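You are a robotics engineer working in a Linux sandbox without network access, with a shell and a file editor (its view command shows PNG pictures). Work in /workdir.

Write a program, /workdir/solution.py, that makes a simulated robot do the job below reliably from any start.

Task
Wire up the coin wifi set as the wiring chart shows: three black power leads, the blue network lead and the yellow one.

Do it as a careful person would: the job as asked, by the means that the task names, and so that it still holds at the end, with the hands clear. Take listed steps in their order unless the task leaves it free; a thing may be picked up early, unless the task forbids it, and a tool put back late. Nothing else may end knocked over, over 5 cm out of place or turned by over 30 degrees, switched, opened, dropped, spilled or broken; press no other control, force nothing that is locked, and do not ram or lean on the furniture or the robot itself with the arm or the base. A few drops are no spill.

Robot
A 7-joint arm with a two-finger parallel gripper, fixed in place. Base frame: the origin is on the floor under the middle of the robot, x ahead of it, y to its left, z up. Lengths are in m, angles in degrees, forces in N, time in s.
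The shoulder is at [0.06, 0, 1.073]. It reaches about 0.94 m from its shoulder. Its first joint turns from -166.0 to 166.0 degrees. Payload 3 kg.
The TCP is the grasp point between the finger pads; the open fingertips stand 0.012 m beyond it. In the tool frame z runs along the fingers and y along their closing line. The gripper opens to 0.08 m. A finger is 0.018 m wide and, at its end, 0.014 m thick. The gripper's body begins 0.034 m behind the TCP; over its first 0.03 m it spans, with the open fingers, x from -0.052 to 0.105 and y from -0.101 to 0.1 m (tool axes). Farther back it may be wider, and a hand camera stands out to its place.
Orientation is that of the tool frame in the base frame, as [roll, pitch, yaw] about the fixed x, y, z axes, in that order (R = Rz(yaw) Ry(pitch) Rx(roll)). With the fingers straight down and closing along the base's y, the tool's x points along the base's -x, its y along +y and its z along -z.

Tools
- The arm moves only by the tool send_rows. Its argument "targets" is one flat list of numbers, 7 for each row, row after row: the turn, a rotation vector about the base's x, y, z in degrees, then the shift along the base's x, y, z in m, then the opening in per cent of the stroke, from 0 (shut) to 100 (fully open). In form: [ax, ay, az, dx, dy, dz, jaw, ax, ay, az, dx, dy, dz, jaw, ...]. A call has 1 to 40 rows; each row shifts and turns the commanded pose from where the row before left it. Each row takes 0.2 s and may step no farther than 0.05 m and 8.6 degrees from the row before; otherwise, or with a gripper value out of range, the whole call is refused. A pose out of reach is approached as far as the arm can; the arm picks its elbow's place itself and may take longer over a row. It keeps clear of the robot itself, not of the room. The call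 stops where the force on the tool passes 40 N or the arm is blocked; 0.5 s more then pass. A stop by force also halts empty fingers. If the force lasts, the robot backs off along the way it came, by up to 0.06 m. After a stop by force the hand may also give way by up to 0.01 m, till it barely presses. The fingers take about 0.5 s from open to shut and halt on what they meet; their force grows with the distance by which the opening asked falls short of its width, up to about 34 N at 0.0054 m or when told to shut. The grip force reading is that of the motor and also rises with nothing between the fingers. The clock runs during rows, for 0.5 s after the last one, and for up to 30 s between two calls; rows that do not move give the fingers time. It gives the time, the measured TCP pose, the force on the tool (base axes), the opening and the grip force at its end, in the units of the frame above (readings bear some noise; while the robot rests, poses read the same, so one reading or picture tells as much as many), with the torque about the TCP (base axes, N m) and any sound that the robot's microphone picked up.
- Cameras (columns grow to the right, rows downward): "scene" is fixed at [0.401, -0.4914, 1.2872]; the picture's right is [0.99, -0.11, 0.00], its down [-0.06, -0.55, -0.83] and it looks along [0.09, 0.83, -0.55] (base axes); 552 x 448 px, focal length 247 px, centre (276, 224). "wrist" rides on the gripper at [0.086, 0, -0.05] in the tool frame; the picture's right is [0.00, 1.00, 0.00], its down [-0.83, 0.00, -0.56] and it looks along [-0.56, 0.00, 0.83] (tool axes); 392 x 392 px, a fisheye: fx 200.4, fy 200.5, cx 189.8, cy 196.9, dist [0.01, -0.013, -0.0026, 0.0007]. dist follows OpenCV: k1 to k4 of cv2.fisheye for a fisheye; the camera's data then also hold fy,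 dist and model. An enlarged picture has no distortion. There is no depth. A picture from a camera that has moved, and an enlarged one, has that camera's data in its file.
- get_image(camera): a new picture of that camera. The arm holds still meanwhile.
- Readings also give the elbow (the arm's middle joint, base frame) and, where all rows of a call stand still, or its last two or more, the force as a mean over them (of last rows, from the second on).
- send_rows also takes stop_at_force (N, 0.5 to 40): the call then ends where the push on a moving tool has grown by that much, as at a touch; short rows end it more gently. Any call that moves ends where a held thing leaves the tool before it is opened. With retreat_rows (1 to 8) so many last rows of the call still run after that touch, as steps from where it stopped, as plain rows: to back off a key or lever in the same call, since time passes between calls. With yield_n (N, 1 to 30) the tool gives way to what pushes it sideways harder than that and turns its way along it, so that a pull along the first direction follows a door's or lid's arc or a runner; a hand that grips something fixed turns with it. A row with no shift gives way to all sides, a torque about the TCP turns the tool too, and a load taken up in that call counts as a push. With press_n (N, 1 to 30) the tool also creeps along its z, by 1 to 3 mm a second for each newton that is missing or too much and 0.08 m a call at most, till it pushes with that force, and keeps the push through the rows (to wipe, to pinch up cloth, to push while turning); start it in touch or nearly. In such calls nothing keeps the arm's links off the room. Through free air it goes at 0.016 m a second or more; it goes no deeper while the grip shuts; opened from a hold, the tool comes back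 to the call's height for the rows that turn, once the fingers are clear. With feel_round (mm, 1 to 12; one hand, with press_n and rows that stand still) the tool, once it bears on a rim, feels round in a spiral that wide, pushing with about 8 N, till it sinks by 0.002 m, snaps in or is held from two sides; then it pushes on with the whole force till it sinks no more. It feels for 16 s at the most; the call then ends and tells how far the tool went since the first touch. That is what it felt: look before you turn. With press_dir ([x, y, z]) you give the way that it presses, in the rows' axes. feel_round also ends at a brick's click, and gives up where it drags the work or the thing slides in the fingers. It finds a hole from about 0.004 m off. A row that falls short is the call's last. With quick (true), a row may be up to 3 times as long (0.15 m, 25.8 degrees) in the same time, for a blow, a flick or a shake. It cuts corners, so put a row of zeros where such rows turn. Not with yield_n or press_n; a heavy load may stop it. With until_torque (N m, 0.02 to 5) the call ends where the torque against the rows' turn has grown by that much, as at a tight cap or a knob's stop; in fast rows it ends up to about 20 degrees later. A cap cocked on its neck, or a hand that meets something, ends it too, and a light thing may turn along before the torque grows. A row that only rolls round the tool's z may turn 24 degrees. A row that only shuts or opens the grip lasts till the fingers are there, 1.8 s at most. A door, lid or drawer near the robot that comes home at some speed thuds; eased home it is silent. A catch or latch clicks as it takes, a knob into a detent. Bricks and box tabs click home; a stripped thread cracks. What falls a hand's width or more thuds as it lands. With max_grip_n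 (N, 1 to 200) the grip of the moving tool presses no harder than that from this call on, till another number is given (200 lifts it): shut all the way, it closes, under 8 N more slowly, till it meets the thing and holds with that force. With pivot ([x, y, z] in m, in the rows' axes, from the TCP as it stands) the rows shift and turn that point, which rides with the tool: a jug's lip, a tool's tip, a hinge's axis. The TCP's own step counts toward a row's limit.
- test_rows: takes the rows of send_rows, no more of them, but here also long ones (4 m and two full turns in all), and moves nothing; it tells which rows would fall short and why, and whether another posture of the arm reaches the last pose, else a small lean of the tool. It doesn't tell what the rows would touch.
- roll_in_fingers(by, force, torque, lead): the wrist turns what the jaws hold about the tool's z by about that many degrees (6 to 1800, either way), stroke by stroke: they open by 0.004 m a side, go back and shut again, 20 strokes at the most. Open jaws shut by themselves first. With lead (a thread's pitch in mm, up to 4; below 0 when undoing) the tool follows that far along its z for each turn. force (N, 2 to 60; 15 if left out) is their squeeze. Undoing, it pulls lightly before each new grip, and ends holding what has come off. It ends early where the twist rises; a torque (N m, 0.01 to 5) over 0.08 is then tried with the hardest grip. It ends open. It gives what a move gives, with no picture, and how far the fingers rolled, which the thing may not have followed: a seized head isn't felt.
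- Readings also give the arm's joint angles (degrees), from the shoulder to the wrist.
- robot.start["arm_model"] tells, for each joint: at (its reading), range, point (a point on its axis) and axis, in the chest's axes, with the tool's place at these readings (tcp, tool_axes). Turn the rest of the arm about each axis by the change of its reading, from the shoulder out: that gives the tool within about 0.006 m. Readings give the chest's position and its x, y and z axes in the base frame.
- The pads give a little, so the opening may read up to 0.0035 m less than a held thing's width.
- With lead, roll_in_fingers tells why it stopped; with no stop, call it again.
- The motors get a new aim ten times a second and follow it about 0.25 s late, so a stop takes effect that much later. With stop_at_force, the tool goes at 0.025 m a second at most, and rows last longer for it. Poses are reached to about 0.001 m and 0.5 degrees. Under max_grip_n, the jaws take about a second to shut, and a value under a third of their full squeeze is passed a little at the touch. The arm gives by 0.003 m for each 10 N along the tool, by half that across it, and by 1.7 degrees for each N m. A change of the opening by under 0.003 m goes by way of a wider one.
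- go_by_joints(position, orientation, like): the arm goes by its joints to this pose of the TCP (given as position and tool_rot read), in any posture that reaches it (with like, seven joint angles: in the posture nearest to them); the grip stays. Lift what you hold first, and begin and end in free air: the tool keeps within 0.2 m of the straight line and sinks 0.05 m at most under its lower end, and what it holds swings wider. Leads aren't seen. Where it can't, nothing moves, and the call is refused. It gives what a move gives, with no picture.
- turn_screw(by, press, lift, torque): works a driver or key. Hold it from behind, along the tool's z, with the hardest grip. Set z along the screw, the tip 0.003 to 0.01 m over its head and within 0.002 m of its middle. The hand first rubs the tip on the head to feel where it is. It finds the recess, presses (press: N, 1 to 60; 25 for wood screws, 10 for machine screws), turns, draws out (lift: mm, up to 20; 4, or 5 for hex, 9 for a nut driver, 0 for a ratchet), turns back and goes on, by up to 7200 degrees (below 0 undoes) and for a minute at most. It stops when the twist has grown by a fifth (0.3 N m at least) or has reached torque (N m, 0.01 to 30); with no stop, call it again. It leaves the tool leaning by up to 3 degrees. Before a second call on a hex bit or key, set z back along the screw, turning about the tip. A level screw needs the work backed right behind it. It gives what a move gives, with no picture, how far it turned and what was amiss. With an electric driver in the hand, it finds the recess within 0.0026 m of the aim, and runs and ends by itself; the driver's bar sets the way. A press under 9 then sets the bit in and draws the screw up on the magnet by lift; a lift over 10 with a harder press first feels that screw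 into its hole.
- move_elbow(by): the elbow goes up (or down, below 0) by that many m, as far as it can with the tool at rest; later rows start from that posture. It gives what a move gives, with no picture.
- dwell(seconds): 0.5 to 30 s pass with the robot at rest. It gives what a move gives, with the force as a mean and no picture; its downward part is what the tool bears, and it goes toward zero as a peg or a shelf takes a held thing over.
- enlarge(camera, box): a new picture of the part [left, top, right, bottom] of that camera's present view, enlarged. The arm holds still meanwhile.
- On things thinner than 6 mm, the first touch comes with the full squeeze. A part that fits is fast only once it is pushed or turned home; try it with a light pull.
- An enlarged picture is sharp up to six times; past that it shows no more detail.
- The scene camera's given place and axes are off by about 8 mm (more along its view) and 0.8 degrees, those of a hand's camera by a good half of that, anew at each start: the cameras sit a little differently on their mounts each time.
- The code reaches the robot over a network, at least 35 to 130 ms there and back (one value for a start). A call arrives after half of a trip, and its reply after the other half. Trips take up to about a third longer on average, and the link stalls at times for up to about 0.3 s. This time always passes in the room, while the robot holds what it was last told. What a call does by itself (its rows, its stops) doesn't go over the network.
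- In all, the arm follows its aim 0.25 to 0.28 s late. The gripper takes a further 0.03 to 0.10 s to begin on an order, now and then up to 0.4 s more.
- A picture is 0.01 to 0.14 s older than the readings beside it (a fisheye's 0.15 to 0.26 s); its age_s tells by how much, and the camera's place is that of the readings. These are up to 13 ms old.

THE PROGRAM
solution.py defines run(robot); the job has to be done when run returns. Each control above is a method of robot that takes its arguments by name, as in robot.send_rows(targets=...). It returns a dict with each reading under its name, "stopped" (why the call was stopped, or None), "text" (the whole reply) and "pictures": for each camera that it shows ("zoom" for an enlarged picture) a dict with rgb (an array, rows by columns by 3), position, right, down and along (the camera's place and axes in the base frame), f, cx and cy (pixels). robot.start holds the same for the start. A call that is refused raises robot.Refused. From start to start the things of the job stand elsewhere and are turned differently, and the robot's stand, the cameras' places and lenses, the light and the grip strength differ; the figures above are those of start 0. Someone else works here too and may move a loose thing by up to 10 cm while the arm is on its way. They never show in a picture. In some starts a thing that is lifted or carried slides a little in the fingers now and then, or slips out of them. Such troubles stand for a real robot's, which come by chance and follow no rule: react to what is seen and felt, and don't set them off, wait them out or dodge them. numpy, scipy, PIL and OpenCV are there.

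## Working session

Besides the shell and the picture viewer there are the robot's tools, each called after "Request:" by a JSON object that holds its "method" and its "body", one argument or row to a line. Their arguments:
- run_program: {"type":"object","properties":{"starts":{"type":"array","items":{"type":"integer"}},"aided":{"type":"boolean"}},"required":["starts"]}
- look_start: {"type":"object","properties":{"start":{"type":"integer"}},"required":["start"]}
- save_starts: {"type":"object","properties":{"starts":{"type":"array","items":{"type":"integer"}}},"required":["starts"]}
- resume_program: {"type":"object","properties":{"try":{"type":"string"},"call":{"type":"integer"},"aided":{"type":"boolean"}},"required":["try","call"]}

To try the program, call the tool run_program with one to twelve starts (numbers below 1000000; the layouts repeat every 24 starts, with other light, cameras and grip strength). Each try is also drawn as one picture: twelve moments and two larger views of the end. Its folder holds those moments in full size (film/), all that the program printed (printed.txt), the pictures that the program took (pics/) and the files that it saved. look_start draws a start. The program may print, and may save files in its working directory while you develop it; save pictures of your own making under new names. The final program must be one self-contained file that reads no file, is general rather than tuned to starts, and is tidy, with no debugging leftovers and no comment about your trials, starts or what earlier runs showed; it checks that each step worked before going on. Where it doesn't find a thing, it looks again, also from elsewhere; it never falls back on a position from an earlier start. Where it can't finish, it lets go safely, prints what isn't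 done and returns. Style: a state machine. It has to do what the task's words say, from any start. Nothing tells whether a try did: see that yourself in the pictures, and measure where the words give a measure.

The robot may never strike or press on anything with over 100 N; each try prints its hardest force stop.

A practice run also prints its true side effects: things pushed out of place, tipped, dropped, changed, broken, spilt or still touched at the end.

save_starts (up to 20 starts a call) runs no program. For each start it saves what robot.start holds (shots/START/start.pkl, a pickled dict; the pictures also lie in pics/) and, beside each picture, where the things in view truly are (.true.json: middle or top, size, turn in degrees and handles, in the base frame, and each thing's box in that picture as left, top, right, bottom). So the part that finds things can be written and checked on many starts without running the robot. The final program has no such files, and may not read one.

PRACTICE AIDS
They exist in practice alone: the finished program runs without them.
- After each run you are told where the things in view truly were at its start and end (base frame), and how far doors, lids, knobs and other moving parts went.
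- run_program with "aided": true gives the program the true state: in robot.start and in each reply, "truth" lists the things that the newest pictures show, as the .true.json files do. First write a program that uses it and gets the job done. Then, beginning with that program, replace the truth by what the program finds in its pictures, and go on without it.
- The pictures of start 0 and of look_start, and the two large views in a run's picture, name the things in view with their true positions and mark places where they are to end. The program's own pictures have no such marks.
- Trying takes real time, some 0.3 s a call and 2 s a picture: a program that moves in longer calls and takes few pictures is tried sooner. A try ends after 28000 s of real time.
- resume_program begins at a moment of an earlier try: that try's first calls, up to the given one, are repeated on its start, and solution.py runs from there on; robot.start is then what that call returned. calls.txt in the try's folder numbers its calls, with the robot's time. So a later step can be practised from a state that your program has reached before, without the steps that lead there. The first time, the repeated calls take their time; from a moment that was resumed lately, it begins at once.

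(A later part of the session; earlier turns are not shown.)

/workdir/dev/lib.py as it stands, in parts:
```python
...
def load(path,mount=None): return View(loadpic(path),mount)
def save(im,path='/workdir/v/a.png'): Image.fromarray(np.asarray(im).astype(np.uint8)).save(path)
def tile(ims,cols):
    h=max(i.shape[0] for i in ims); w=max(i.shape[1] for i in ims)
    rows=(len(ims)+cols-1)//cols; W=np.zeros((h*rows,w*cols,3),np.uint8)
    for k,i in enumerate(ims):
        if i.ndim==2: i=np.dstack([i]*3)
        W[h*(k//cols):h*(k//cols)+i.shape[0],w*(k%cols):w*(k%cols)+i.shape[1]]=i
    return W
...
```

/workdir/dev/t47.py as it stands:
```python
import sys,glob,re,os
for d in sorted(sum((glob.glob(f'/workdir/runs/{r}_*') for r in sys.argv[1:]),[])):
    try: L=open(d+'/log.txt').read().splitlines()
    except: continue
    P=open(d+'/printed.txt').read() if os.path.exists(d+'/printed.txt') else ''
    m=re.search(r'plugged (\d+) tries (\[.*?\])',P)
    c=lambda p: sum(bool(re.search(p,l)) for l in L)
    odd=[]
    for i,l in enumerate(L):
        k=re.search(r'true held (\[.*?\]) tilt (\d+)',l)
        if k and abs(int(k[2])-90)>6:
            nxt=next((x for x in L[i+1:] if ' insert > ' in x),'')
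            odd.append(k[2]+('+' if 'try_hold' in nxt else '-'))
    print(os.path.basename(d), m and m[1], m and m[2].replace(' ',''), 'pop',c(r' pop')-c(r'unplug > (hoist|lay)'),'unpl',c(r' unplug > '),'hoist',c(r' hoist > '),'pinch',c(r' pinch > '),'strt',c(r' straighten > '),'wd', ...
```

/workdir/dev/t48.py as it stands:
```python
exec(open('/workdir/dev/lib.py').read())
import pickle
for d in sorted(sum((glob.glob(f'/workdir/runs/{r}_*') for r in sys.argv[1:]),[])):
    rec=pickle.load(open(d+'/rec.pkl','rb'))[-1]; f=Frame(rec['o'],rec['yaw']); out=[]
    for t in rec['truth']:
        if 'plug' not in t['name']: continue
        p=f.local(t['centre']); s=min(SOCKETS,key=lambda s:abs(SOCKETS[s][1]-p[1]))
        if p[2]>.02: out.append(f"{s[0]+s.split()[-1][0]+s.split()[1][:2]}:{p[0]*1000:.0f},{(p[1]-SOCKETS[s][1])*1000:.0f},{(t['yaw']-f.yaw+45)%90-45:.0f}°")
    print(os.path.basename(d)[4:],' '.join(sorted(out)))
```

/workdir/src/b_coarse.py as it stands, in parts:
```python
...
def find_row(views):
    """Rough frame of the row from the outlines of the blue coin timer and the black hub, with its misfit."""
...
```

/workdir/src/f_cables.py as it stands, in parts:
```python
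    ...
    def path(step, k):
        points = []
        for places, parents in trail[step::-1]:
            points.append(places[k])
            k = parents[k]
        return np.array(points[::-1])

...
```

Request:
{"method": "run_program", "body": {
  "starts": [48,49,50,51,52,53,54,55,56,57,58,59],
  "aided": true
}}

```text
start 48: the program ran to its end; ended at 611 s after 512 calls; force stops 0; side effects: none; picture: runs/035_start48/film.png
truly, at the start (base frame, m): power lead middle [0.35, 0.571, 0.742]; power plug middle [0.443, 0.447, 0.746], turned -149.0 degrees; power plug middle [0.477, 0.467, 0.746], turned -149.0 degrees; power lead middle [0.535, 0.286, 0.744]; power plug middle [0.385, 0.346, 0.746], turned 63.0 degrees; power plug middle [0.406, 0.381, 0.746], turned 58.0 degrees; power lead middle [0.151, 0.391, 0.68]; power plug middle [0.28, 0.343, 0.746], turned 73.0 degrees; power plug middle [0.273, 0.386, 0.746], turned 86.0 degrees; blue network lead middle [0.248, 0.556, 0.742]; blue network plug middle [0.343, 0.429, 0.746], turned -136.0 degrees; blue network plug middle [0.372, 0.457, 0.746], turned -136.0 degrees; yellow network lead middle [0.555, 0.287, 0.744]; yellow network plug middle [0.481, 0.381, 0.746], turned 29.0 degrees; yellow network plug middle [0.534, 0.394, 0.746], turned 28.0 degrees
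truly, at the end (base frame, m): power lead middle [0.35, 0.487, 0.764]; power plug middle [0.379, 0.606, 0.766], turned -45.0 degrees; power plug middle [0.531, 0.454, 0.766], turned 134.0 degrees; power lead middle [0.519, 0.35, 0.76]; power plug middle [0.738, 0.247, 0.766], turned -46.0 degrees; power plug middle [0.414, 0.57, 0.766], turned -44.0 degrees; power lead middle [0.265, 0.547, 0.75]; power plug middle [0.255, 0.729, 0.766], turned 134.0 degrees; power plug middle [0.449, 0.535, 0.766], turned -46.0 degrees; blue network lead middle [0.366, 0.476, 0.761]; blue network plug middle [0.575, 0.412, 0.766], turned -45.0 degrees; blue network plug middle [0.299, 0.688, 0.767], turned -44.0 degrees; yellow network lead middle [0.632, 0.277, 0.76]; yellow network plug middle [0.7, 0.287, 0.766], turned 135.0 degrees; yellow network plug middle [0.617, 0.37, 0.766], turned -45.0 degrees
plugged 10 tries [2, 3, 2, 3, 2]

start 49: the program ran to its end; ended at 932 s after 679 calls; force stops 0; side effects: none; picture: runs/035_start49/film.png
truly, at the start (base frame, m): power lead middle [0.255, 0.695, 0.743]; power plug middle [0.365, 0.576, 0.746], turned -130.0 degrees; power plug middle [0.39, 0.606, 0.746], turned -130.0 degrees; power lead middle [0.581, 0.303, 0.742]; power plug middle [0.443, 0.389, 0.746], turned 51.0 degrees; power plug middle [0.468, 0.42, 0.746], turned 51.0 degrees; power lead middle [0.149, 0.658, 0.742]; power plug middle [0.258, 0.538, 0.746], turned -131.0 degrees; power plug middle [0.284, 0.569, 0.746], turned -131.0 degrees; blue network lead middle [0.33, 0.606, 0.742]; blue network plug middle [0.44, 0.492, 0.746], turned -129.0 degrees; blue network plug middle [0.465, 0.524, 0.746], turned -129.0 degrees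; yellow network lead middle [0.611, 0.403, 0.743]; yellow network plug middle [0.505, 0.444, 0.746], turned 59.0 degrees; yellow network plug middle [0.526, 0.478, 0.746], turned 59.0 degrees
truly, at the end (base frame, m): power lead middle [0.353, 0.488, 0.749]; power plug middle [0.379, 0.676, 0.766], turned 137.0 degrees; power plug middle [0.531, 0.524, 0.766], turned 134.0 degrees; power lead middle [0.511, 0.416, 0.753]; power plug middle [0.415, 0.641, 0.766], turned -44.0 degrees; power plug middle [0.738, 0.317, 0.766], turned -46.0 degrees; power lead middle [0.25, 0.603, 0.749]; power plug middle [0.45, 0.606, 0.766], turned -45.0 degrees; power plug middle [0.255, 0.8, 0.766], turned -45.0 degrees; blue network lead middle [0.407, 0.544, 0.776]; blue network plug middle [0.574, 0.48, 0.767], turned -41.0 degrees; blue network plug middle [0.299, 0.758, 0.766], turned -41.0 degrees; yellow network lead middle [0.573, 0.353, 0.753]; yellow network plug middle [0.7, 0.358, 0.766], turned 135.0 degrees; yellow network plug middle [0.617, 0.44, 0.766], turned -45.0 degrees
plugged 10 tries [2, 2, 5, 3, 4]

start 50: the program ran to its end; ended at 514 s after 465 calls; force stops 0; side effects: none; picture: runs/035_start50/film.png
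truly, at the start (base frame, m): power lead middle [0.319, 0.554, 0.742]; power plug middle [0.442, 0.45, 0.746], turned -123.0 degrees; power plug middle [0.464, 0.483, 0.746], turned -123.0 degrees; power lead middle [0.448, 0.164, 0.739]; power plug middle [0.384, 0.312, 0.746], turned 15.0 degrees; power plug middle [0.423, 0.323, 0.746], turned 15.0 degrees; power lead middle [0.1, 0.545, 0.742]; power plug middle [0.214, 0.427, 0.746], turned -129.0 degrees; power plug middle [0.232, 0.459, 0.746], turned -123.0 degrees; blue network lead middle [0.122, 0.579, 0.744]; blue network plug middle [0.26, 0.501, 0.746], turned -118.0 degrees; blue network plug middle [0.275, 0.538, 0.746], turned -112.0 degrees; yellow network lead middle [0.389, 0.318, 0.743]; yellow network plug middle [0.346, 0.423, 0.746], turned 12.0 degrees; yellow network plug middle [0.385, 0.432, 0.746], turned 12.0 degrees
truly, at the end (base frame, m): power lead middle [0.376, 0.519, 0.749]; power plug middle [0.531, 0.453, 0.765], turned -45.0 degrees; power plug middle [0.379, 0.605, 0.765], turned -45.0 degrees; power lead middle [0.508, 0.339, 0.748]; power plug middle [0.415, 0.57, 0.766], turned -45.0 degrees; power plug middle [0.738, 0.246, 0.765], turned -47.0 degrees; power lead middle [0.254, 0.527, 0.748]; power plug middle [0.45, 0.535, 0.766], turned -45.0 degrees; power plug middle [0.255, 0.729, 0.766], turned -45.0 degrees; blue network lead middle [0.353, 0.468, 0.751]; blue network plug middle [0.575, 0.412, 0.766], turned -46.0 degrees; blue network plug middle [0.299, 0.688, 0.766], turned -45.0 degrees; yellow network lead middle [0.59, 0.259, 0.751]; yellow network plug middle [0.7, 0.287, 0.765], turned 135.0 degrees; yellow network plug middle [0.617, 0.37, 0.766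], turned -45.0 degrees
plugged 10 tries [2, 2, 2, 2, 2]

start 51: the program ran to its end; ended at 646 s after 533 calls; force stops 0; side effects: none; picture: runs/035_start51/film.png
truly, at the start (base frame, m): power lead middle [0.117, 0.664, 0.742]; power plug middle [0.205, 0.538, 0.746], turned -153.0 degrees; power plug middle [0.241, 0.556, 0.746], turned -153.0 degrees; power lead middle [0.332, 0.312, 0.742]; power plug middle [0.237, 0.444, 0.746], turned 29.0 degrees; power plug middle [0.272, 0.463, 0.746], turned 29.0 degrees; power lead middle [0.007, 0.494, 0.742]; power plug middle [0.113, 0.371, 0.746], turned -132.0 degrees; power plug middle [0.14, 0.401, 0.746], turned -132.0 degrees; blue network lead middle [-0.012, 0.63, 0.742]; blue network plug middle [0.102, 0.52, 0.746], turned -127.0 degrees; blue network plug middle [0.126, 0.552, 0.746], turned -127.0 degrees; yellow network lead middle [0.459, 0.331, 0.743]; yellow network plug middle [0.353, 0.373, 0.746], turned 58.0 degrees; yellow network plug middle [0.374, 0.407, 0.746], turned 58.0 degrees
truly, at the end (base frame, m): power lead middle [0.089, 0.643, 0.751]; power plug middle [0.079, 0.764, 0.766], turned -45.0 degrees; power plug middle [0.273, 0.57, 0.765], turned -46.0 degrees; power lead middle [0.331, 0.375, 0.749]; power plug middle [0.238, 0.605, 0.766], turned -45.0 degrees; power plug middle [0.562, 0.282, 0.766], turned -45.0 degrees; power lead middle [0.15, 0.491, 0.748]; power plug middle [0.354, 0.489, 0.766], turned -45.0 degrees; power plug middle [0.202, 0.641, 0.766], turned -45.0 degrees; blue network lead middle [0.181, 0.518, 0.751]; blue network plug middle [0.122, 0.724, 0.766], turned -45.0 degrees; blue network plug middle [0.398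, 0.448, 0.766], turned -45.0 degrees; yellow network lead middle [0.404, 0.289, 0.751]; yellow network plug middle [0.441, 0.405, 0.766], turned -45.0 degrees; yellow network plug middle [0.523, 0.322, 0.766], turned -45.0 degrees
plugged 10 tries [2, 2, 2, 5, 2]

start 52: the program ran to its end; ended at 671 s after 558 calls; force stops 0; side effects: none; picture: runs/035_start52/film.png
truly, at the start (base frame, m): power lead middle [0.282, 0.608, 0.742]; power plug middle [0.398, 0.492, 0.746], turned -114.0 degrees; power plug middle [0.415, 0.528, 0.746], turned -114.0 degrees; power lead middle [0.526, 0.224, 0.742]; power plug middle [0.39, 0.312, 0.746], turned 50.0 degrees; power plug middle [0.416, 0.343, 0.746], turned 50.0 degrees; power lead middle [0.222, 0.477, 0.742]; power plug middle [0.307, 0.349, 0.746], turned -155.0 degrees; power plug middle [0.344, 0.366, 0.746], turned -155.0 degrees; blue network lead middle [0.156, 0.645, 0.742]; blue network plug middle [0.259, 0.524, 0.746], turned -132.0 degrees; blue network plug middle [0.286, 0.554, 0.746], turned -132.0 degrees; yellow network lead middle [0.576, 0.346, 0.743]; yellow network plug middle [0.471, 0.391, 0.746], turned 57.0 degrees; yellow network plug middle [0.493, 0.424, 0.746], turned 57.0 degrees
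truly, at the end (base frame, m): power lead middle [0.344, 0.464, 0.75]; power plug middle [0.531, 0.453, 0.766], turned -45.0 degrees; power plug middle [0.379, 0.605, 0.766], turned -45.0 degrees; power lead middle [0.51, 0.341, 0.749]; power plug middle [0.415, 0.57, 0.766], turned -45.0 degrees; power plug middle [0.738, 0.246, 0.766], turned -45.0 degrees; power lead middle [0.271, 0.531, 0.756]; power plug middle [0.256, 0.729, 0.766], turned -45.0 degrees; power plug middle [0.45, 0.535, 0.766], turned -45.0 degrees; blue network lead middle [0.353, 0.469, 0.752]; blue network plug middle [0.574, 0.412, 0.766], turned -46.0 degrees; blue network plug middle [0.299, 0.688, 0.766], turned -45.0 degrees; yellow network lead middle [0.58, 0.254, 0.753]; yellow network plug middle [0.617, 0.37, 0.767], turned -45.0 degrees; yellow network plug middle [0.7, 0.287, 0.766], turned -45.0 degrees
plugged 10 tries [2, 2, 3, 2, 3]

start 53: the program ran to its end; ended at 604 s after 527 calls; force stops 0; side effects: none; picture: runs/035_start53/film.png
truly, at the start (base frame, m): power lead middle [0.377, 0.588, 0.761]; power plug middle [0.422, 0.452, 0.746], turned -158.0 degrees; power plug middle [0.459, 0.467, 0.746], turned -158.0 degrees; power lead middle [0.597, 0.244, 0.742]; power plug middle [0.444, 0.297, 0.746], turned 64.0 degrees; power plug middle [0.462, 0.333, 0.746], turned 64.0 degrees; power lead middle [0.242, 0.462, 0.742]; power plug middle [0.322, 0.322, 0.746], turned -143.0 degrees; power plug middle [0.355, 0.346, 0.746], turned -143.0 degrees; blue network lead middle [0.274, 0.571, 0.742]; blue network plug middle [0.33, 0.423, 0.746], turned -152.0 degrees; blue network plug middle [0.366, 0.442, 0.746], turned -152.0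 degrees; yellow network lead middle [0.589, 0.342, 0.743]; yellow network plug middle [0.494, 0.405, 0.746], turned 46.0 degrees; yellow network plug middle [0.522, 0.433, 0.746], turned 46.0 degrees
truly, at the end (base frame, m): power lead middle [0.362, 0.509, 0.75]; power plug middle [0.379, 0.605, 0.766], turned -45.0 degrees; power plug middle [0.531, 0.453, 0.765], turned -52.0 degrees; power lead middle [0.542, 0.369, 0.761]; power plug middle [0.738, 0.246, 0.766], turned -46.0 degrees; power plug middle [0.414, 0.57, 0.765], turned 137.0 degrees; power lead middle [0.247, 0.538, 0.749]; power plug middle [0.45, 0.535, 0.766], turned -45.0 degrees; power plug middle [0.255, 0.729, 0.766], turned -45.0 degrees; blue network lead middle [0.36, 0.472, 0.751]; blue network plug middle [0.575, 0.412, 0.766], turned -45.0 degrees; blue network plug middle [0.299, 0.688, 0.765], turned -45.0 degrees; yellow network lead middle [0.581, 0.253, 0.751]; yellow network plug middle [0.617, 0.37, 0.766], turned -45.0 degrees; yellow network plug middle [0.7, 0.287, 0.766], turned -45.0 degrees
plugged 10 tries [2, 2, 3, 2, 2]

start 54: the program ran to its end; ended at 740 s after 590 calls; force stops 0; side effects: none; picture: runs/035_start54/film.png
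truly, at the start (base frame, m): power lead middle [0.329, 0.663, 0.742]; power plug middle [0.409, 0.532, 0.746], turned -157.0 degrees; power plug middle [0.446, 0.548, 0.746], turned -157.0 degrees; power lead middle [0.653, 0.273, 0.742]; power plug middle [0.526, 0.372, 0.746], turned 45.0 degrees; power plug middle [0.554, 0.401, 0.746], turned 45.0 degrees; power lead middle [0.218, 0.54, 0.742]; power plug middle [0.309, 0.414, 0.746], turned -149.0 degrees; power plug middle [0.344, 0.435, 0.746], turned -149.0 degrees; blue network lead middle [0.206, 0.664, 0.742]; blue network plug middle [0.288, 0.528, 0.746], turned -141.0 degrees; blue network plug middle [0.32, 0.553, 0.746], turned -141.0 degrees; yellow network lead middle [0.602, 0.407, 0.743]; yellow network plug middle [0.508, 0.471, 0.746], turned 45.0 degrees; yellow network plug middle [0.536, 0.5, 0.746], turned 45.0 degrees
truly, at the end (base frame, m): power lead middle [0.356, 0.51, 0.748]; power plug middle [0.379, 0.676, 0.766], turned -45.0 degrees; power plug middle [0.531, 0.524, 0.765], turned -45.0 degrees; power lead middle [0.509, 0.415, 0.751]; power plug middle [0.415, 0.641, 0.766], turned -45.0 degrees; power plug middle [0.738, 0.317, 0.766], turned -45.0 degrees; power lead middle [0.26, 0.593, 0.748]; power plug middle [0.45, 0.605, 0.765], turned -45.0 degrees; power plug middle [0.255, 0.8, 0.765], turned -45.0 degrees; blue network lead middle [0.348, 0.553, 0.764]; blue network plug middle [0.575, 0.483, 0.767], turned 135.0 degrees; blue network plug middle [0.299, 0.759, 0.766], turned -45.0 degrees; yellow network lead middle [0.582, 0.324, 0.752]; yellow network plug middle [0.617, 0.441, 0.766], turned -45.0 degrees; yellow network plug middle [0.7, 0.358, 0.766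], turned -45.0 degrees
plugged 10 tries [2, 2, 3, 4, 2]

start 55: the program ran to its end; ended at 686 s after 512 calls; force stops 0; side effects: none; picture: runs/035_start55/film.png
truly, at the start (base frame, m): power lead middle [0.143, 0.647, 0.744]; power plug middle [0.244, 0.526, 0.746], turned -143.0 degrees; power plug middle [0.276, 0.55, 0.746], turned -143.0 degrees; power lead middle [0.377, 0.293, 0.744]; power plug middle [0.221, 0.351, 0.746], turned 58.0 degrees; power plug middle [0.244, 0.371, 0.746], turned 69.0 degrees; power lead middle [-0.047, 0.552, 0.742]; power plug middle [0.068, 0.438, 0.746], turned -128.0 degrees; power plug middle [0.092, 0.47, 0.746], turned -128.0 degrees; blue network lead middle [0.118, 0.609, 0.742]; blue network plug middle [0.188, 0.467, 0.746], turned -147.0 degrees; blue network plug middle [0.222, 0.489, 0.746], turned -147.0 degrees; yellow network lead middle [0.343, 0.332, 0.743]; yellow network plug middle [0.276, 0.42, 0.746], turned 22.0 degrees; yellow network plug middle [0.312, 0.445, 0.746], turned 29.0 degrees
truly, at the end (base frame, m): power lead middle [0.25, 0.455, 0.751]; power plug middle [0.202, 0.641, 0.766], turned -45.0 degrees; power plug middle [0.354, 0.488, 0.766], turned -44.0 degrees; power lead middle [0.357, 0.402, 0.754]; power plug middle [0.561, 0.282, 0.766], turned -46.0 degrees; power plug middle [0.238, 0.605, 0.766], turned -44.0 degrees; power lead middle [0.071, 0.569, 0.748]; power plug middle [0.273, 0.57, 0.766], turned -45.0 degrees; power plug middle [0.079, 0.764, 0.766], turned -45.0 degrees; blue network lead middle [0.199, 0.528, 0.756]; blue network plug middle [0.122, 0.723, 0.766], turned -45.0 degrees; blue network plug middle [0.397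, 0.448, 0.766], turned -48.0 degrees; yellow network lead middle [0.399, 0.297, 0.75]; yellow network plug middle [0.44, 0.405, 0.765], turned -45.0 degrees; yellow network plug middle [0.523, 0.323, 0.766], turned -45.0 degrees
plugged 10 tries [3, 2, 2, 2, 2]

start 56: the program ran to its end; ended at 991 s after 713 calls; force stops 0; side effects: none; picture: runs/035_start56/film.png
truly, at the start (base frame, m): power lead middle [0.56, 0.326, 0.742]; power plug middle [0.523, 0.169, 0.746], turned 174.0 degrees; power plug middle [0.563, 0.165, 0.746], turned 174.0 degrees; power lead middle [0.53, -0.206, 0.742]; power plug middle [0.436, -0.074, 0.746], turned 30.0 degrees; power plug middle [0.459, -0.062, 0.746], turned 29.0 degrees; power lead middle [0.488, 0.179, 0.745]; power plug middle [0.407, 0.042, 0.746], turned 158.0 degrees; power plug middle [0.445, 0.027, 0.746], turned 158.0 degrees; blue network lead middle [0.399, 0.317, 0.742]; blue network plug middle [0.418, 0.16, 0.746], turned -166.0 degrees; blue network plug middle [0.457, 0.169, 0.746], turned -166.0 degrees; yellow network lead middle [0.539, -0.079, 0.743]; yellow network plug middle [0.513, 0.031, 0.746], turned 4.0 degrees; yellow network plug middle [0.553, 0.035, 0.746], turned 3.0 degrees
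truly, at the end (base frame, m): power lead middle [0.553, 0.17, 0.758]; power plug middle [0.596, 0.11, 0.766], turned -106.0 degrees; power plug middle [0.591, 0.383, 0.765], turned -87.0 degrees; power lead middle [0.506, -0.067, 0.754]; power plug middle [0.596, 0.16, 0.766], turned 90.0 degrees; power plug middle [0.596, -0.298, 0.766], turned -90.0 degrees; power lead middle [0.52, 0.092, 0.761]; power plug middle [0.595, -0.006, 0.767], turned -88.0 degrees; power plug middle [0.596, 0.21, 0.766], turned -90.0 degrees; blue network lead middle [0.481, 0.129, 0.75]; blue network plug middle [0.598, -0.065, 0.766], turned -90.0 degrees; blue network plug middle [0.598, 0.325, 0.766], turned -90.0 degrees; yellow network lead middle [0.536, -0.209, 0.76]; yellow network plug middle [0.598, -0.242, 0.766], turned 90.0 degrees; yellow network plug middle [0.598, -0.125, 0.766], turned -90.0 degrees
plugged 10 tries [3, 11, 2, 2, 2]

start 57: the program ran to its end; ended at 21 s after 19 calls; force stops 0; side effects: none; picture: runs/035_start57/film.png
truly, at the start (base frame, m): power lead middle [0.161, 0.632, 0.742]; power plug middle [0.279, 0.521, 0.746], turned -126.0 degrees; power plug middle [0.302, 0.553, 0.746], turned -127.0 degrees; power lead middle [0.383, 0.203, 0.742]; power plug middle [0.299, 0.341, 0.746], turned 25.0 degrees; power plug middle [0.335, 0.357, 0.746], turned 25.0 degrees; power lead middle [0.108, 0.498, 0.742]; power plug middle [0.193, 0.36, 0.746], turned -141.0 degrees; power plug middle [0.224, 0.385, 0.746], turned -141.0 degrees; blue network lead middle [0.255, 0.587, 0.744]; blue network plug middle [0.286, 0.437, 0.746], turned -162.0 degrees; blue network plug middle [0.324, 0.45, 0.746], turned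 -162.0 degrees; yellow network lead middle [0.475, 0.313, 0.743]; yellow network plug middle [0.397, 0.396, 0.746], turned 33.0 degrees; yellow network plug middle [0.431, 0.418, 0.746], turned 33.0 degrees
truly, at the end (base frame, m): power lead middle [0.161, 0.632, 0.742]; power lead middle [0.383, 0.203, 0.742]; power plug middle [0.299, 0.341, 0.746], turned 25.0 degrees; power plug middle [0.335, 0.357, 0.746], turned 25.0 degrees; power lead middle [0.108, 0.498, 0.742]; blue network lead middle [0.255, 0.587, 0.744]; blue network plug middle [0.324, 0.45, 0.746], turned -162.0 degrees; yellow network lead middle [0.475, 0.313, 0.743]; yellow network plug middle [0.397, 0.396, 0.746], turned 33.0 degrees; yellow network plug middle [0.431, 0.418, 0.746], turned 33.0 degrees
The coin wifi set was not found.
Not done: the black lead from hub 24 V to aerial 24 V.
Not done: the black lead from hub 9 V to modem 9 V.
Not done: the black lead from hub 5 V to timer 5 V.
Not done: the blue lead from modem LAN to timer NET IN.
Not done: the yellow lead from timer NET OUT to aerial LAN.
plugged 0 tries [0, 0, 0, 0, 0]

start 58: the program ran to its end; ended at 936 s after 677 calls; force stops 0; side effects: none; picture: runs/035_start58/film.png
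truly, at the start (base frame, m): power lead middle [0.261, 0.566, 0.743]; power plug middle [0.387, 0.467, 0.746], turned -121.0 degrees; power lead middle [0.426, 0.289, 0.744]; power plug middle [0.293, 0.38, 0.746], turned 47.0 degrees; power plug middle [0.32, 0.412, 0.746], turned 50.0 degrees; power lead middle [0.113, 0.374, 0.697]; power plug middle [0.243, 0.301, 0.746], turned 69.0 degrees; power plug middle [0.247, 0.34, 0.746], turned 75.0 degrees; blue network lead middle [0.135, 0.614, 0.743]; blue network plug middle [0.219, 0.477, 0.746], turned -142.0 degrees; blue network plug middle [0.245, 0.503, 0.746], turned -137.0 degrees; yellow network lead middle [0.478, 0.273, 0.744]; yellow network plug middle [0.422, 0.378, 0.746], turned 13.0 degrees; yellow network plug middle [0.467, 0.38, 0.746], turned 29.0 degrees
truly, at the end (base frame, m): power lead middle [0.224, 0.543, 0.756]; power plug middle [0.184, 0.729, 0.766], turned -45.0 degrees; power plug middle [0.379, 0.535, 0.766], turned -46.0 degrees; power lead middle [0.444, 0.353, 0.756]; power plug middle [0.344, 0.569, 0.766], turned -43.0 degrees; power plug middle [0.666, 0.247, 0.766], turned -49.0 degrees; power lead middle [0.355, 0.411, 0.75]; power plug middle [0.308, 0.605, 0.766], turned 135.0 degrees; power plug middle [0.461, 0.453, 0.766], turned -43.0 degrees; blue network lead middle [0.277, 0.47, 0.756]; blue network plug middle [0.504, 0.412, 0.766], turned -45.0 degrees; blue network plug middle [0.228, 0.688, 0.766], turned -44.0 degrees; yellow network lead middle [0.53, 0.341, 0.762]; yellow network plug middle [0.547, 0.37, 0.766], turned 135.0 degrees; yellow network plug middle [0.629, 0.287, 0.766], turned 135.0 degrees
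plugged 10 tries [4, 3, 3, 2, 4]

start 59: the program ran to its end; ended at 657 s after 538 calls; force stops 0; side effects: none; picture: runs/035_start59/film.png
truly, at the start (base frame, m): power lead middle [0.137, 0.555, 0.746]; power plug middle [0.267, 0.464, 0.746], turned 52.0 degrees; power plug middle [0.288, 0.5, 0.746], turned 68.0 degrees; power lead middle [0.442, 0.25, 0.742]; power plug middle [0.348, 0.381, 0.746], turned 29.0 degrees; power plug middle [0.383, 0.4, 0.746], turned 29.0 degrees; power lead middle [0.204, 0.378, 0.742]; power plug middle [0.312, 0.276, 0.746], turned -148.0 degrees; power plug middle [0.346, 0.297, 0.746], turned -148.0 degrees; blue network lead middle [0.081, 0.568, 0.743]; blue network plug middle [0.166, 0.43, 0.746], turned -141.0 degrees; blue network plug middle [0.175, 0.45, 0.746], turned -141.0 degrees; yellow network lead middle [0.487, 0.212, 0.744]; yellow network plug middle [0.409, 0.295, 0.746], turned 34.0 degrees; yellow network plug middle [0.443, 0.317, 0.746], turned 34.0 degrees
truly, at the end (base frame, m): power lead middle [0.201, 0.481, 0.751]; power plug middle [0.379, 0.464, 0.766], turned 135.0 degrees; power plug middle [0.184, 0.658, 0.765], turned 135.0 degrees; power lead middle [0.442, 0.276, 0.751]; power plug middle [0.344, 0.499, 0.766], turned -43.0 degrees; power plug middle [0.667, 0.176, 0.766], turned -45.0 degrees; power lead middle [0.289, 0.344, 0.748]; power plug middle [0.46, 0.383, 0.766], turned -45.0 degrees; power plug middle [0.308, 0.535, 0.765], turned -45.0 degrees; blue network lead middle [0.297, 0.429, 0.756]; blue network plug middle [0.228, 0.617, 0.766], turned 137.0 degrees; blue network plug middle [0.504, 0.342, 0.766], turned 135.0 degrees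; yellow network lead middle [0.51, 0.184, 0.751]; yellow network plug middle [0.547, 0.299, 0.766], turned -45.0 degrees; yellow network plug middle [0.629, 0.216, 0.766], turned -45.0 degrees
plugged 10 tries [2, 2, 2, 6, 2]
```

```bash
cd /workdir && cat src/a_base.py src/b_coarse.py; ls runs/035_start57/pics | head -30; cat runs/035_start57/log.txt
```

```text
"""Wire up the coin wifi set: three power leads and two network leads, ten plugs in all."""
import itertools

import cv2
import numpy as np
from scipy import ndimage
from scipy.optimize import least_squares, minimize
from scipy.spatial import cKDTree
from scipy.spatial.transform import Rotation as Rot

UP = np.array([0.0, 0.0, 1.0])
TABLE_Z = 0.74


# ---------------------------------------------------------------- geometry

def unit(v):
    v = np.asarray(v, float)
    return v / (np.linalg.norm(v, axis=-1, keepdims=True) + 1e-12)


def wrap(deg):
    return (deg + 180.0) % 360.0 - 180.0


def ramp(x, zero, one):
    return np.clip((x - zero) / (one - zero), 0, 1)


def heading(deg):
    return np.array([np.cos(np.radians(deg)), np.sin(np.radians(deg)), 0.0])


def bearing(v):
    return float(np.degrees(np.arctan2(v[1], v[0])))


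def turn(axis, deg):
    return Rot.from_rotvec(unit(axis) * deg, degrees=True).as_matrix()


def hand_axes(yaw, pitch=0.0, roll=0.0):
    """Fingers down, camera behind and looking along yaw; pitch leans the hand back, roll to the right."""
    return turn(UP, yaw) @ turn([1, 0, 0], roll) @ turn([0, 1, 0], -pitch) @ np.diag([-1.0, 1.0, -1.0])


class Frame:
    """An upright frame on the table: x into the devices' faces, y to the left, z up."""

    def __init__(self, origin, yaw):
        self.o, self.yaw, self.R = np.array(origin, float), float(yaw), turn(UP, yaw)

    def world(self, p):
        return np.asarray(p, float) @ self.R.T + self.o

    def local(self, p):
        return (np.asarray(p, float) - self.o) @ self.R


class View:
    """A picture with its camera model."""

    def __init__(self, pic, mount=None):
        self.pic, self.rgb = pic, np.ascontiguousarray(pic["rgb"], dtype=np.uint8)
        self.f, self.cx, self.cy = pic["f"], pic["cx"], pic["cy"]
        self.fy = pic.get("fy", self.f)
        self.k = pic["dist"] if pic.get("model") == "fisheye" else None
        u, _, vt = np.linalg.svd(np.array([pic["right"], pic["down"], pic["along"]], float).T)
        self.given = np.array(pic["position"], float), u @ vt
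        self.remount(np.zeros(6) if mount is None else mount)

    def remount(self, mount):
        """Correct the camera's place by a shift and a turn in its own axes."""
        p, R = self.given
        self.p, self.R = p + R @ mount[:3], R @ Rot.from_rotvec(mount[3:6]).as_matrix()
        return self

    def _bend(self, t):
        return 1 + self.k[0] * t ** 2 + self.k[1] * t ** 4 + self.k[2] * t ** 6 + self.k[3] * t ** 8

    def pixel(self, points):
        q = (np.asarray(points, float) - self.p) @ self.R
        if self.k is None:
            s = 1 / np.maximum(q[..., 2], 1e-4)
        else:
            r = np.hypot(q[..., 0], q[..., 1]) + 1e-12
            t = np.minimum(np.arctan2(r, q[..., 2]), 1.7)
            s = t * self._bend(t) / r
        return np.stack([self.f * s * q[..., 0] + self.cx, self.fy * s * q[..., 1] + self.cy], -1)

    def ray(self, uv):
        uv = np.asarray(uv, float)
        x, y = (uv[..., 0] - self.cx) / self.f, (uv[..., 1] - self.cy) / self.fy
        z = np.ones_like(x)
        if self.k is not None:
            t = r = np.hypot(x, y) + 1e-12
            for _ in range(6):
                t = r / self._bend(t)
            x, y, z = np.sin(t) * x / r, np.sin(t) * y / r, np.cos(t)
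        return unit(np.stack([x, y, z], -1) @ self.R.T)

    def on_plane(self, uv, point, normal=UP):
        r = self.ray(uv)
        return self.p + r * (((np.asarray(point) - self.p) @ normal) / (r @ normal))[..., None]

    def sample(self, points, image=None):
        """Picture values at a 2-D grid of points."""
        uv = (self.pixel(points) - 0.5).clip(-50, 3000).astype(np.float32)
        return cv2.remap(self.rgb if image is None else image, uv[..., 0], uv[..., 1], cv2.INTER_LINEAR)

    def hull(self, points, mask, value=1):
        """Paint the outline of a convex body into mask."""
        uv = (self.pixel(points).clip(-2000, 2000) * 8 - 4).astype(np.int32)
        cv2.fillConvexPoly(mask, cv2.convexHull(uv), value, shift=3)
        return mask


def box_edges(x0, x1, y0, y1, z0, z1, n=4):
    c = np.array([[x, y, z] for x in (x0, x1) for y in (y0, y1) for z in (z0, z1)])
    return np.vstack([np.linspace(c[i], c[j], n) for i in range(8) for j in range(i) if i ^ j in (1, 2, 4)])


# ---------------------------------------------------------------- finding the row of devices

def blue_mask(rgb):
    a = rgb.astype(float)
    return (a[..., 2] > 1.5 * a[..., 0] + 8) & (a[..., 2] > 1.18 * a[..., 1])


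def clear_pixels(view):
    """Pixels that show the room, not the lens's rim or the open hand."""
    v, u = np.mgrid[:view.rgb.shape[0], :view.rgb.shape[1]]
    if view.k is None:
        return np.ones(u.shape, bool)
    side = abs(u - view.cx)
    return (np.hypot(u - view.cx, v - view.cy) < 205) & (v < 335) & ~((v > 245) & (side > 62) & (v > 130 + side))


def find_row(views):
    """Rough frame of the row from the outlines of the blue coin timer and the black hub, with its misfit."""
    timer = [box_edges(0, 0.16, -0.092, 0.092, 0, 0.055), box_edges(0.06, 0.16, -0.092, 0.092, 0.055, 0.26)]
    hub, apron = box_edges(0, 0.08, 0.16, 0.29, 0, 0.055), box_edges(-0.2, -0.01, -0.15, 0.3, 0, 0)
    seen = []
    for view in views:
        m = cv2.morphologyEx(blue_mask(view.rgb).astype(np.uint8), cv2.MORPH_CLOSE, np.ones((5, 5)))
        n, label, stats, middle = cv2.connectedComponentsWithStats(cv2.morphologyEx(m, cv2.MORPH_OPEN, np.ones((5, 5))))
        if n < 2 or stats[1:, 4].max() < 300:
            continue
        k = 1 + stats[1:, 4].argmax()
        a, clear = view.rgb.astype(float), clear_pixels(view)
        grey = a.mean(2)
        level = np.percentile(grey[clear], 85)
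        wood = (a[..., 1] > 1.12 * a[..., 2]) & (grey > 0.6 * level)
        blue = ndimage.binary_fill_holes(label == k)
        seen.append((view, clear, blue & clear, (grey < 0.45 * level) & ~blue, wood, middle[k]))
    if not seen:
        return None, 9.0

    def misfit(q):
        frame, total = Frame([q[0], q[1], TABLE_Z], q[2]), 0.0
        for view, clear, blue, dark, wood, _ in seen:
            def outline(*bodies):
                m = np.zeros(clear.shape, np.uint8)
                for body in bodies:
                    view.hull(frame.world(body), m)
                return m.view(bool) & clear
            t = outline(*timer)
            total += 1 - np.count_nonzero(t & blue) / max(1, np.count_nonzero(t | blue))
            for body, expected in ((hub, dark), (apron, wood)):
                m = outline(body) & ~t
                total += 0.4 * (np.count_nonzero(m & ~expected) + 50) / (np.count_nonzero(m) + 100)
        return total / len(seen)

    c = seen[0][0].on_plane(seen[0][5], [0, 0, TABLE_Z + 0.11])
    steps = (-0.08, -0.04, 0.0, 0.04, 0.08)
    guesses = [np.r_[(c - 0.09 * heading(a))[:2] + [dx, dy], a]
               for a in bearing(c) + np.arange(-75, 76, 15) for dx in steps for dy in steps]
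    spread = np.vstack([np.zeros(3), np.diag([0.02, 0.02, 10.0])])
    best = min((minimize(misfit, g, method="Nelder-Mead", options=dict(initial_simplex=g + spread, maxfev=120))
                for g in sorted(guesses, key=misfit)[:4]), key=lambda r: r.fun)
    return Frame([best.x[0], best.x[1], TABLE_Z], best.x[2]), best.fun
000_scene.json
000_scene.png
000_wrist.json
000_wrist.png
005_wrist.json
005_wrist.png
008_wrist.json
008_wrist.png
012_wrist.json
012_wrist.png
015_wrist.json
015_wrist.png
019_wrist.json
019_wrist.png
022_wrist.json
022_wrist.png
       14 short [ 185.   -41.8 1151.8] [180.0, 15.0, -177.4] [-20.5, -98.9, -3.7, 166.0, 2.2, 99.0, -22.4] clock: 18.1 position: [0.185, -0.0418, 1.1518] tool_rot: [180.0, 15.0, -177.4] contact_force: [-0.1, -0.3, 0.5] ft_torque: [-0.04, 0.04, 0.02] finger_gap: 0.08 grip_force: 0.0 joint angles: [-20.5, -9
       17 short [ 185.3  -42.  1151.7] [179.9, 15.1, -177.4] [-20.5, -98.8, -3.8, 166.0, 2.2, 98.9, -22.4] clock: 20.1 position: [0.1853, -0.042, 1.1517] tool_rot: [179.9, 15.1, -177.4] contact_force: [0.2, 0.5, -0.2] ft_torque: [-0.01, -0.01, 0.05] finger_gap: 0.08 grip_force: 0.0 joint angles: [-20.5, -9
19 21s/14 find_devices > finish 
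19 21s/14 finish > None 
```

```bash
cd /workdir && python3 dev/t47.py 035; python3 dev/t48.py 035; cat dev/lib.py; cat dev/t43.py
```

```text
035_start48 10 [2,3,2,3,2] pop 0 unpl 0 hoist 1 pinch 1 strt 0 wd 0 short 0 slip 0 tilt [] 
035_start49 10 [2,2,5,3,4] pop 0 unpl 1 hoist 2 pinch 3 strt 1 wd 0 short 0 slip 0 tilt [] 
035_start50 10 [2,2,2,2,2] pop 0 unpl 0 hoist 0 pinch 0 strt 0 wd 0 short 0 slip 0 tilt [] 
035_start51 10 [2,2,2,5,2] pop 0 unpl 1 hoist 2 pinch 0 strt 0 wd 0 short 0 slip 0 tilt [] 
035_start52 10 [2,2,3,2,3] pop 0 unpl 0 hoist 1 pinch 1 strt 0 wd 0 short 0 slip 0 tilt [] 
035_start53 10 [2,2,3,2,2] pop 0 unpl 0 hoist 1 pinch 0 strt 0 wd 0 short 0 slip 0 tilt [] 
035_start54 10 [2,2,3,4,2] pop 0 unpl 1 hoist 2 pinch 1 strt 0 wd 0 short 0 slip 0 tilt [] 
035_start55 10 [3,2,2,2,2] pop 0 unpl 0 hoist 2 pinch 1 strt 0 wd 0 short 0 slip 0 tilt [] 
035_start56 10 [3,11,2,2,2] pop -1 unpl 2 hoist 3 pinch 7 strt 0 wd 1 short 0 slip 1 tilt ['97+'] 
035_start57 0 [0,0,0,0,0] pop 0 unpl 0 hoist 0 pinch 0 strt 0 wd 0 short 2 slip 0 tilt [] 
035_start58 10 [4,3,3,2,4] pop 0 unpl 1 hoist 3 pinch 5 strt 0 wd 0 short 1 slip 0 tilt ['80+'] 
035_start59 10 [2,2,2,6,2] pop 0 unpl 0 hoist 1 pinch 3 strt 0 wd 0 short 1 slip 0 tilt [] 
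start48 aLLA:-11,-0,-0° aV24:-12,0,-1° hV24:-13,-0,1° hV5:-12,0,-0° hV9:-13,0,-1° mLLA:-11,-0,1° mV9:-13,-0,-1° tINE:-11,-1,-0° tONE:-11,-0,-0° tV5:-12,0,-1°
start49 aLLA:-12,1,0° aV24:-14,1,-1° hV24:-13,0,1° hV5:-14,1,2° hV9:-13,1,0° mLLA:-13,0,4° mV9:-14,1,0° tINE:-15,-1,4° tONE:-13,0,0° tV5:-14,1,-1°
start50 aLLA:-11,1,-0° aV24:-13,1,-2° hV24:-13,0,-0° hV5:-13,1,-0° hV9:-13,1,-0° mLLA:-11,1,-0° mV9:-13,1,-0° tINE:-11,1,-1° tONE:-11,1,-0° tV5:-13,1,-0°
start51 aLLA:-12,-0,-0° aV24:-12,-0,-0° hV24:-13,-1,-0° hV5:-13,0,-0° hV9:-13,-0,-1° mLLA:-11,1,-0° mV9:-13,-1,-0° tINE:-11,0,-0° tONE:-11,-1,-0° tV5:-13,0,-0°
start52 aLLA:-12,0,0° aV24:-14,0,0° hV24:-14,-0,0° hV5:-15,0,0° hV9:-14,0,0° mLLA:-13,0,0° mV9:-14,-0,0° tINE:-13,1,-1° tONE:-12,1,0° tV5:-15,0,0°
start53 aLLA:-12,1,-0° aV24:-14,1,-1° hV24:-14,1,2° hV5:-14,0,-0° hV9:-13,1,-0° mLLA:-11,1,-0° mV9:-13,1,-0° tINE:-12,0,-0° tONE:-12,1,-0° tV5:-14,0,-7°
start54 aLLA:-13,-0,-0° aV24:-15,-0,-0° hV24:-14,-1,-0° hV5:-15,-0,-0° hV9:-15,-1,-0° mLLA:-12,-0,-0° mV9:-14,0,-0° tINE:-13,-0,-0° tONE:-13,0,-0° tV5:-15,-0,-0°
start55 aLLA:-11,1,-0° aV24:-13,1,-1° hV24:-13,-0,1° hV5:-13,1,-0° hV9:-13,0,-0° mLLA:-11,0,-0° mV9:-13,-1,-0° tINE:-11,1,-3° tONE:-11,0,-0° tV5:-13,-0,1°
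start56 aLLA:-11,-1,-0° aV24:-13,-1,-0° hV24:-13,-1,-0° hV5:-13,-1,-0° hV9:-13,-1,-16° mLLA:-11,-1,-0° mV9:-18,-3,3° tINE:-11,-1,-0° tONE:-11,-1,-0° tV5:-14,-2,2°
import glob, json, os, pickle, sys, time
from PIL import Image
for _f in sorted(glob.glob('/workdir/src/*.py')):
    exec(compile(open(_f).read(), _f, 'exec'))
def loadpic(path):
    path=path.replace('.png','')
    d=json.load(open(path+'.json')); d['rgb']=np.array(Image.open(path+'.png').convert('RGB')); return d
def load(path,mount=None): return View(loadpic(path),mount)
def save(im,path='/workdir/v/a.png'): Image.fromarray(np.asarray(im).astype(np.uint8)).save(path)
def tile(ims,cols):
    h=max(i.shape[0] for i in ims); w=max(i.shape[1] for i in ims)
    rows=(len(ims)+cols-1)//cols; W=np.zeros((h*rows,w*cols,3),np.uint8)
    for k,i in enumerate(ims):
        if i.ndim==2: i=np.dstack([i]*3)
        W[h*(k//cols):h*(k//cols)+i.shape[0],w*(k%cols):w*(k%cols)+i.shape[1]]=i
    return W
np.set_printoptions(precision=4,suppress=True,linewidth=170)
class Run:
    def __init__(s,name):
        s.dir=sorted(glob.glob(f'/workdir/runs/{name}*'))[-1]; s.rec=pickle.load(open(s.dir+'/rec.pkl','rb'))
        s.files=[f for f in sorted(glob.glob(s.dir+'/pics/*.png'),key=lambda f:int(os.path.basename(f).split('_')[0])) if not os.path.basename(f).startswith('000')]
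        r=s.rec[0]; s.row=Frame(r['o'],r['yaw']); s.mount=r['mount']
    def view(s,k): return load(s.files[k-1],s.mount)
    def sheet(s,i):
        n=s.rec[i]['pics']; return Sheet([s.view(k) for k in range(n-9,n+1)],s.row,(-.31,-.42),(0.005,.68),.0006)
    def plugged(s,i): return {k:seated(c,k) for k,c in s.rec[i]['plugged'].items()}
    def loose(s,i,sh):
        L=[]
        for c,n in dict(black=6,blue=2,yellow=2).items():
            t=[p for p in s.plugged(i).values() if p.colour==c]
            if len(t)<n: L+=find_plugs(sh,c,n-len(t),t)
        return L
    def photo(s,i,res=.001):
        n=s.rec[i]['pics']; V=[s.view(k) for k in range(n-9,n+1)]
        y,x=np.meshgrid(.62-np.arange(int(.97/res))*res,.02-np.arange(round(.35/res))*res)
        G=s.row.world(np.stack([x,y,0*x+.002],-1)); best=np.full(x.shape,-1e9); im=np.zeros(x.shape+(3,),np.uint8)
        for v in V:
            uv=v.pixel(G); d=np.minimum(uv.min(-1),(392-uv).min(-1)); k=d>best; best[k]=d[k]; im[k]=v.sample(G)[k]
        return im
def pl(p): return p and f"{p.colour[:3]}({p.p[0]*1000:.0f},{p.p[1]*1000:.0f},{p.yaw:.0f}|{p.score:.2f})"
def show(sh):
    im=np.full(sh.shape+(3,),255.)
    for lay,c in ((sh.metal,(255,0,255)),(sh.ink['black'],(0,0,0)),(sh.ink['blue'],(0,80,255)),(sh.ink['yellow'],(230,180,0))):
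        im=im*(1-lay[...,None])+lay[...,None]*c
    im[sh.seen==0]=(200,255,200)
    return np.ascontiguousarray(im.astype(np.uint8))
def draw(sh,P,im):
    for p in P:
        for part in p.parts():
            k=(sh.flat(part)-sh.lo)/sh.res
            cv2.polylines(im,[cv2.convexHull(np.round(k[:,::-1]*8).astype(np.int32))],True,(255,0,0),1,cv2.LINE_AA,3)
    return im
import ctypes
_c = ctypes.CDLL('libc.so.6'); _c.mallopt(-3, 32 << 20); _c.mallopt(-1, 1 << 30); cv2.setNumThreads(1)
exec(open('/workdir/dev/lib.py').read())
ims=[]
for a in sys.argv[3:]:
    s,ks=a.split(':'); d=glob.glob(f'/workdir/runs/{sys.argv[1]}_start{s}')[0]
    files=[f for f in sorted(glob.glob(d+'/pics/*.png'),key=lambda f:int(os.path.basename(f).split('_')[0])) if not os.path.basename(f).startswith('000')]
    for k in map(int,ks.split(',')):
        im=cv2.resize(np.array(Image.open(files[k-1]).convert('RGB')),(450,450)); cv2.putText(im,f'{s}:{k}',(5,20),0,.6,(255,0,0),2); ims.append(im)
save(tile(ims,int(sys.argv[2])))Traceback (most recent call last):
  File "/workdir/dev/t48.py", line 4, in <module>
    rec=pickle.load(open(d+'/rec.pkl','rb'))[-1]; f=Frame(rec['o'],rec['yaw']); out=[]
                    ~~~~^^^^^^^^^^^^^^^^^^^
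FileNotFoundError: [Errno 2] No such file or directory: '/workdir/runs/035_start57/rec.pkl'
```

```bash
cd /workdir && cat > dev/t55.py <<'E'
exec(open('/workdir/dev/lib.py').read())
d='/workdir/runs/035_start57/pics/'
ims=[]
for f in sorted(glob.glob(d+'*.png')):
    v=load(f); row,m=find_row([v]); print(os.path.basename(f), m, row and (row.o,row.yaw), v.rgb.reshape(-1,3).mean(0))
    ims.append(v.rgb)
V=[load(d+'000_scene.png'),load(d+'000_wrist.png')]; row,m=find_row(V); print(m,row.o,row.yaw)
save(tile(ims,4))
E
python3 dev/t55.py
```

```text
000_scene.png 0.36304900112707494 (array([0.4721, 0.4847, 0.74  ]), 46.46176971921223) [112.8126 105.7965  94.8236]
000_wrist.png 9.0 None [166.2839  80.1949  44.192 ]
005_wrist.png 9.0 None [188.4046  95.8495  55.2242]
008_wrist.png 9.0 None [168.437   78.7277  43.8996]
012_wrist.png 9.0 None [185.8285  91.4634  52.8557]
015_wrist.png 9.0 None [174.0407  85.1121  49.3798]
019_wrist.png 9.0 None [182.0449  89.6877  53.4162]
022_wrist.png 9.0 None [178.5703  87.1007  51.7463]
0.36304900112707494 [0.4721 0.4847 0.74  ] 46.46176971921223
```

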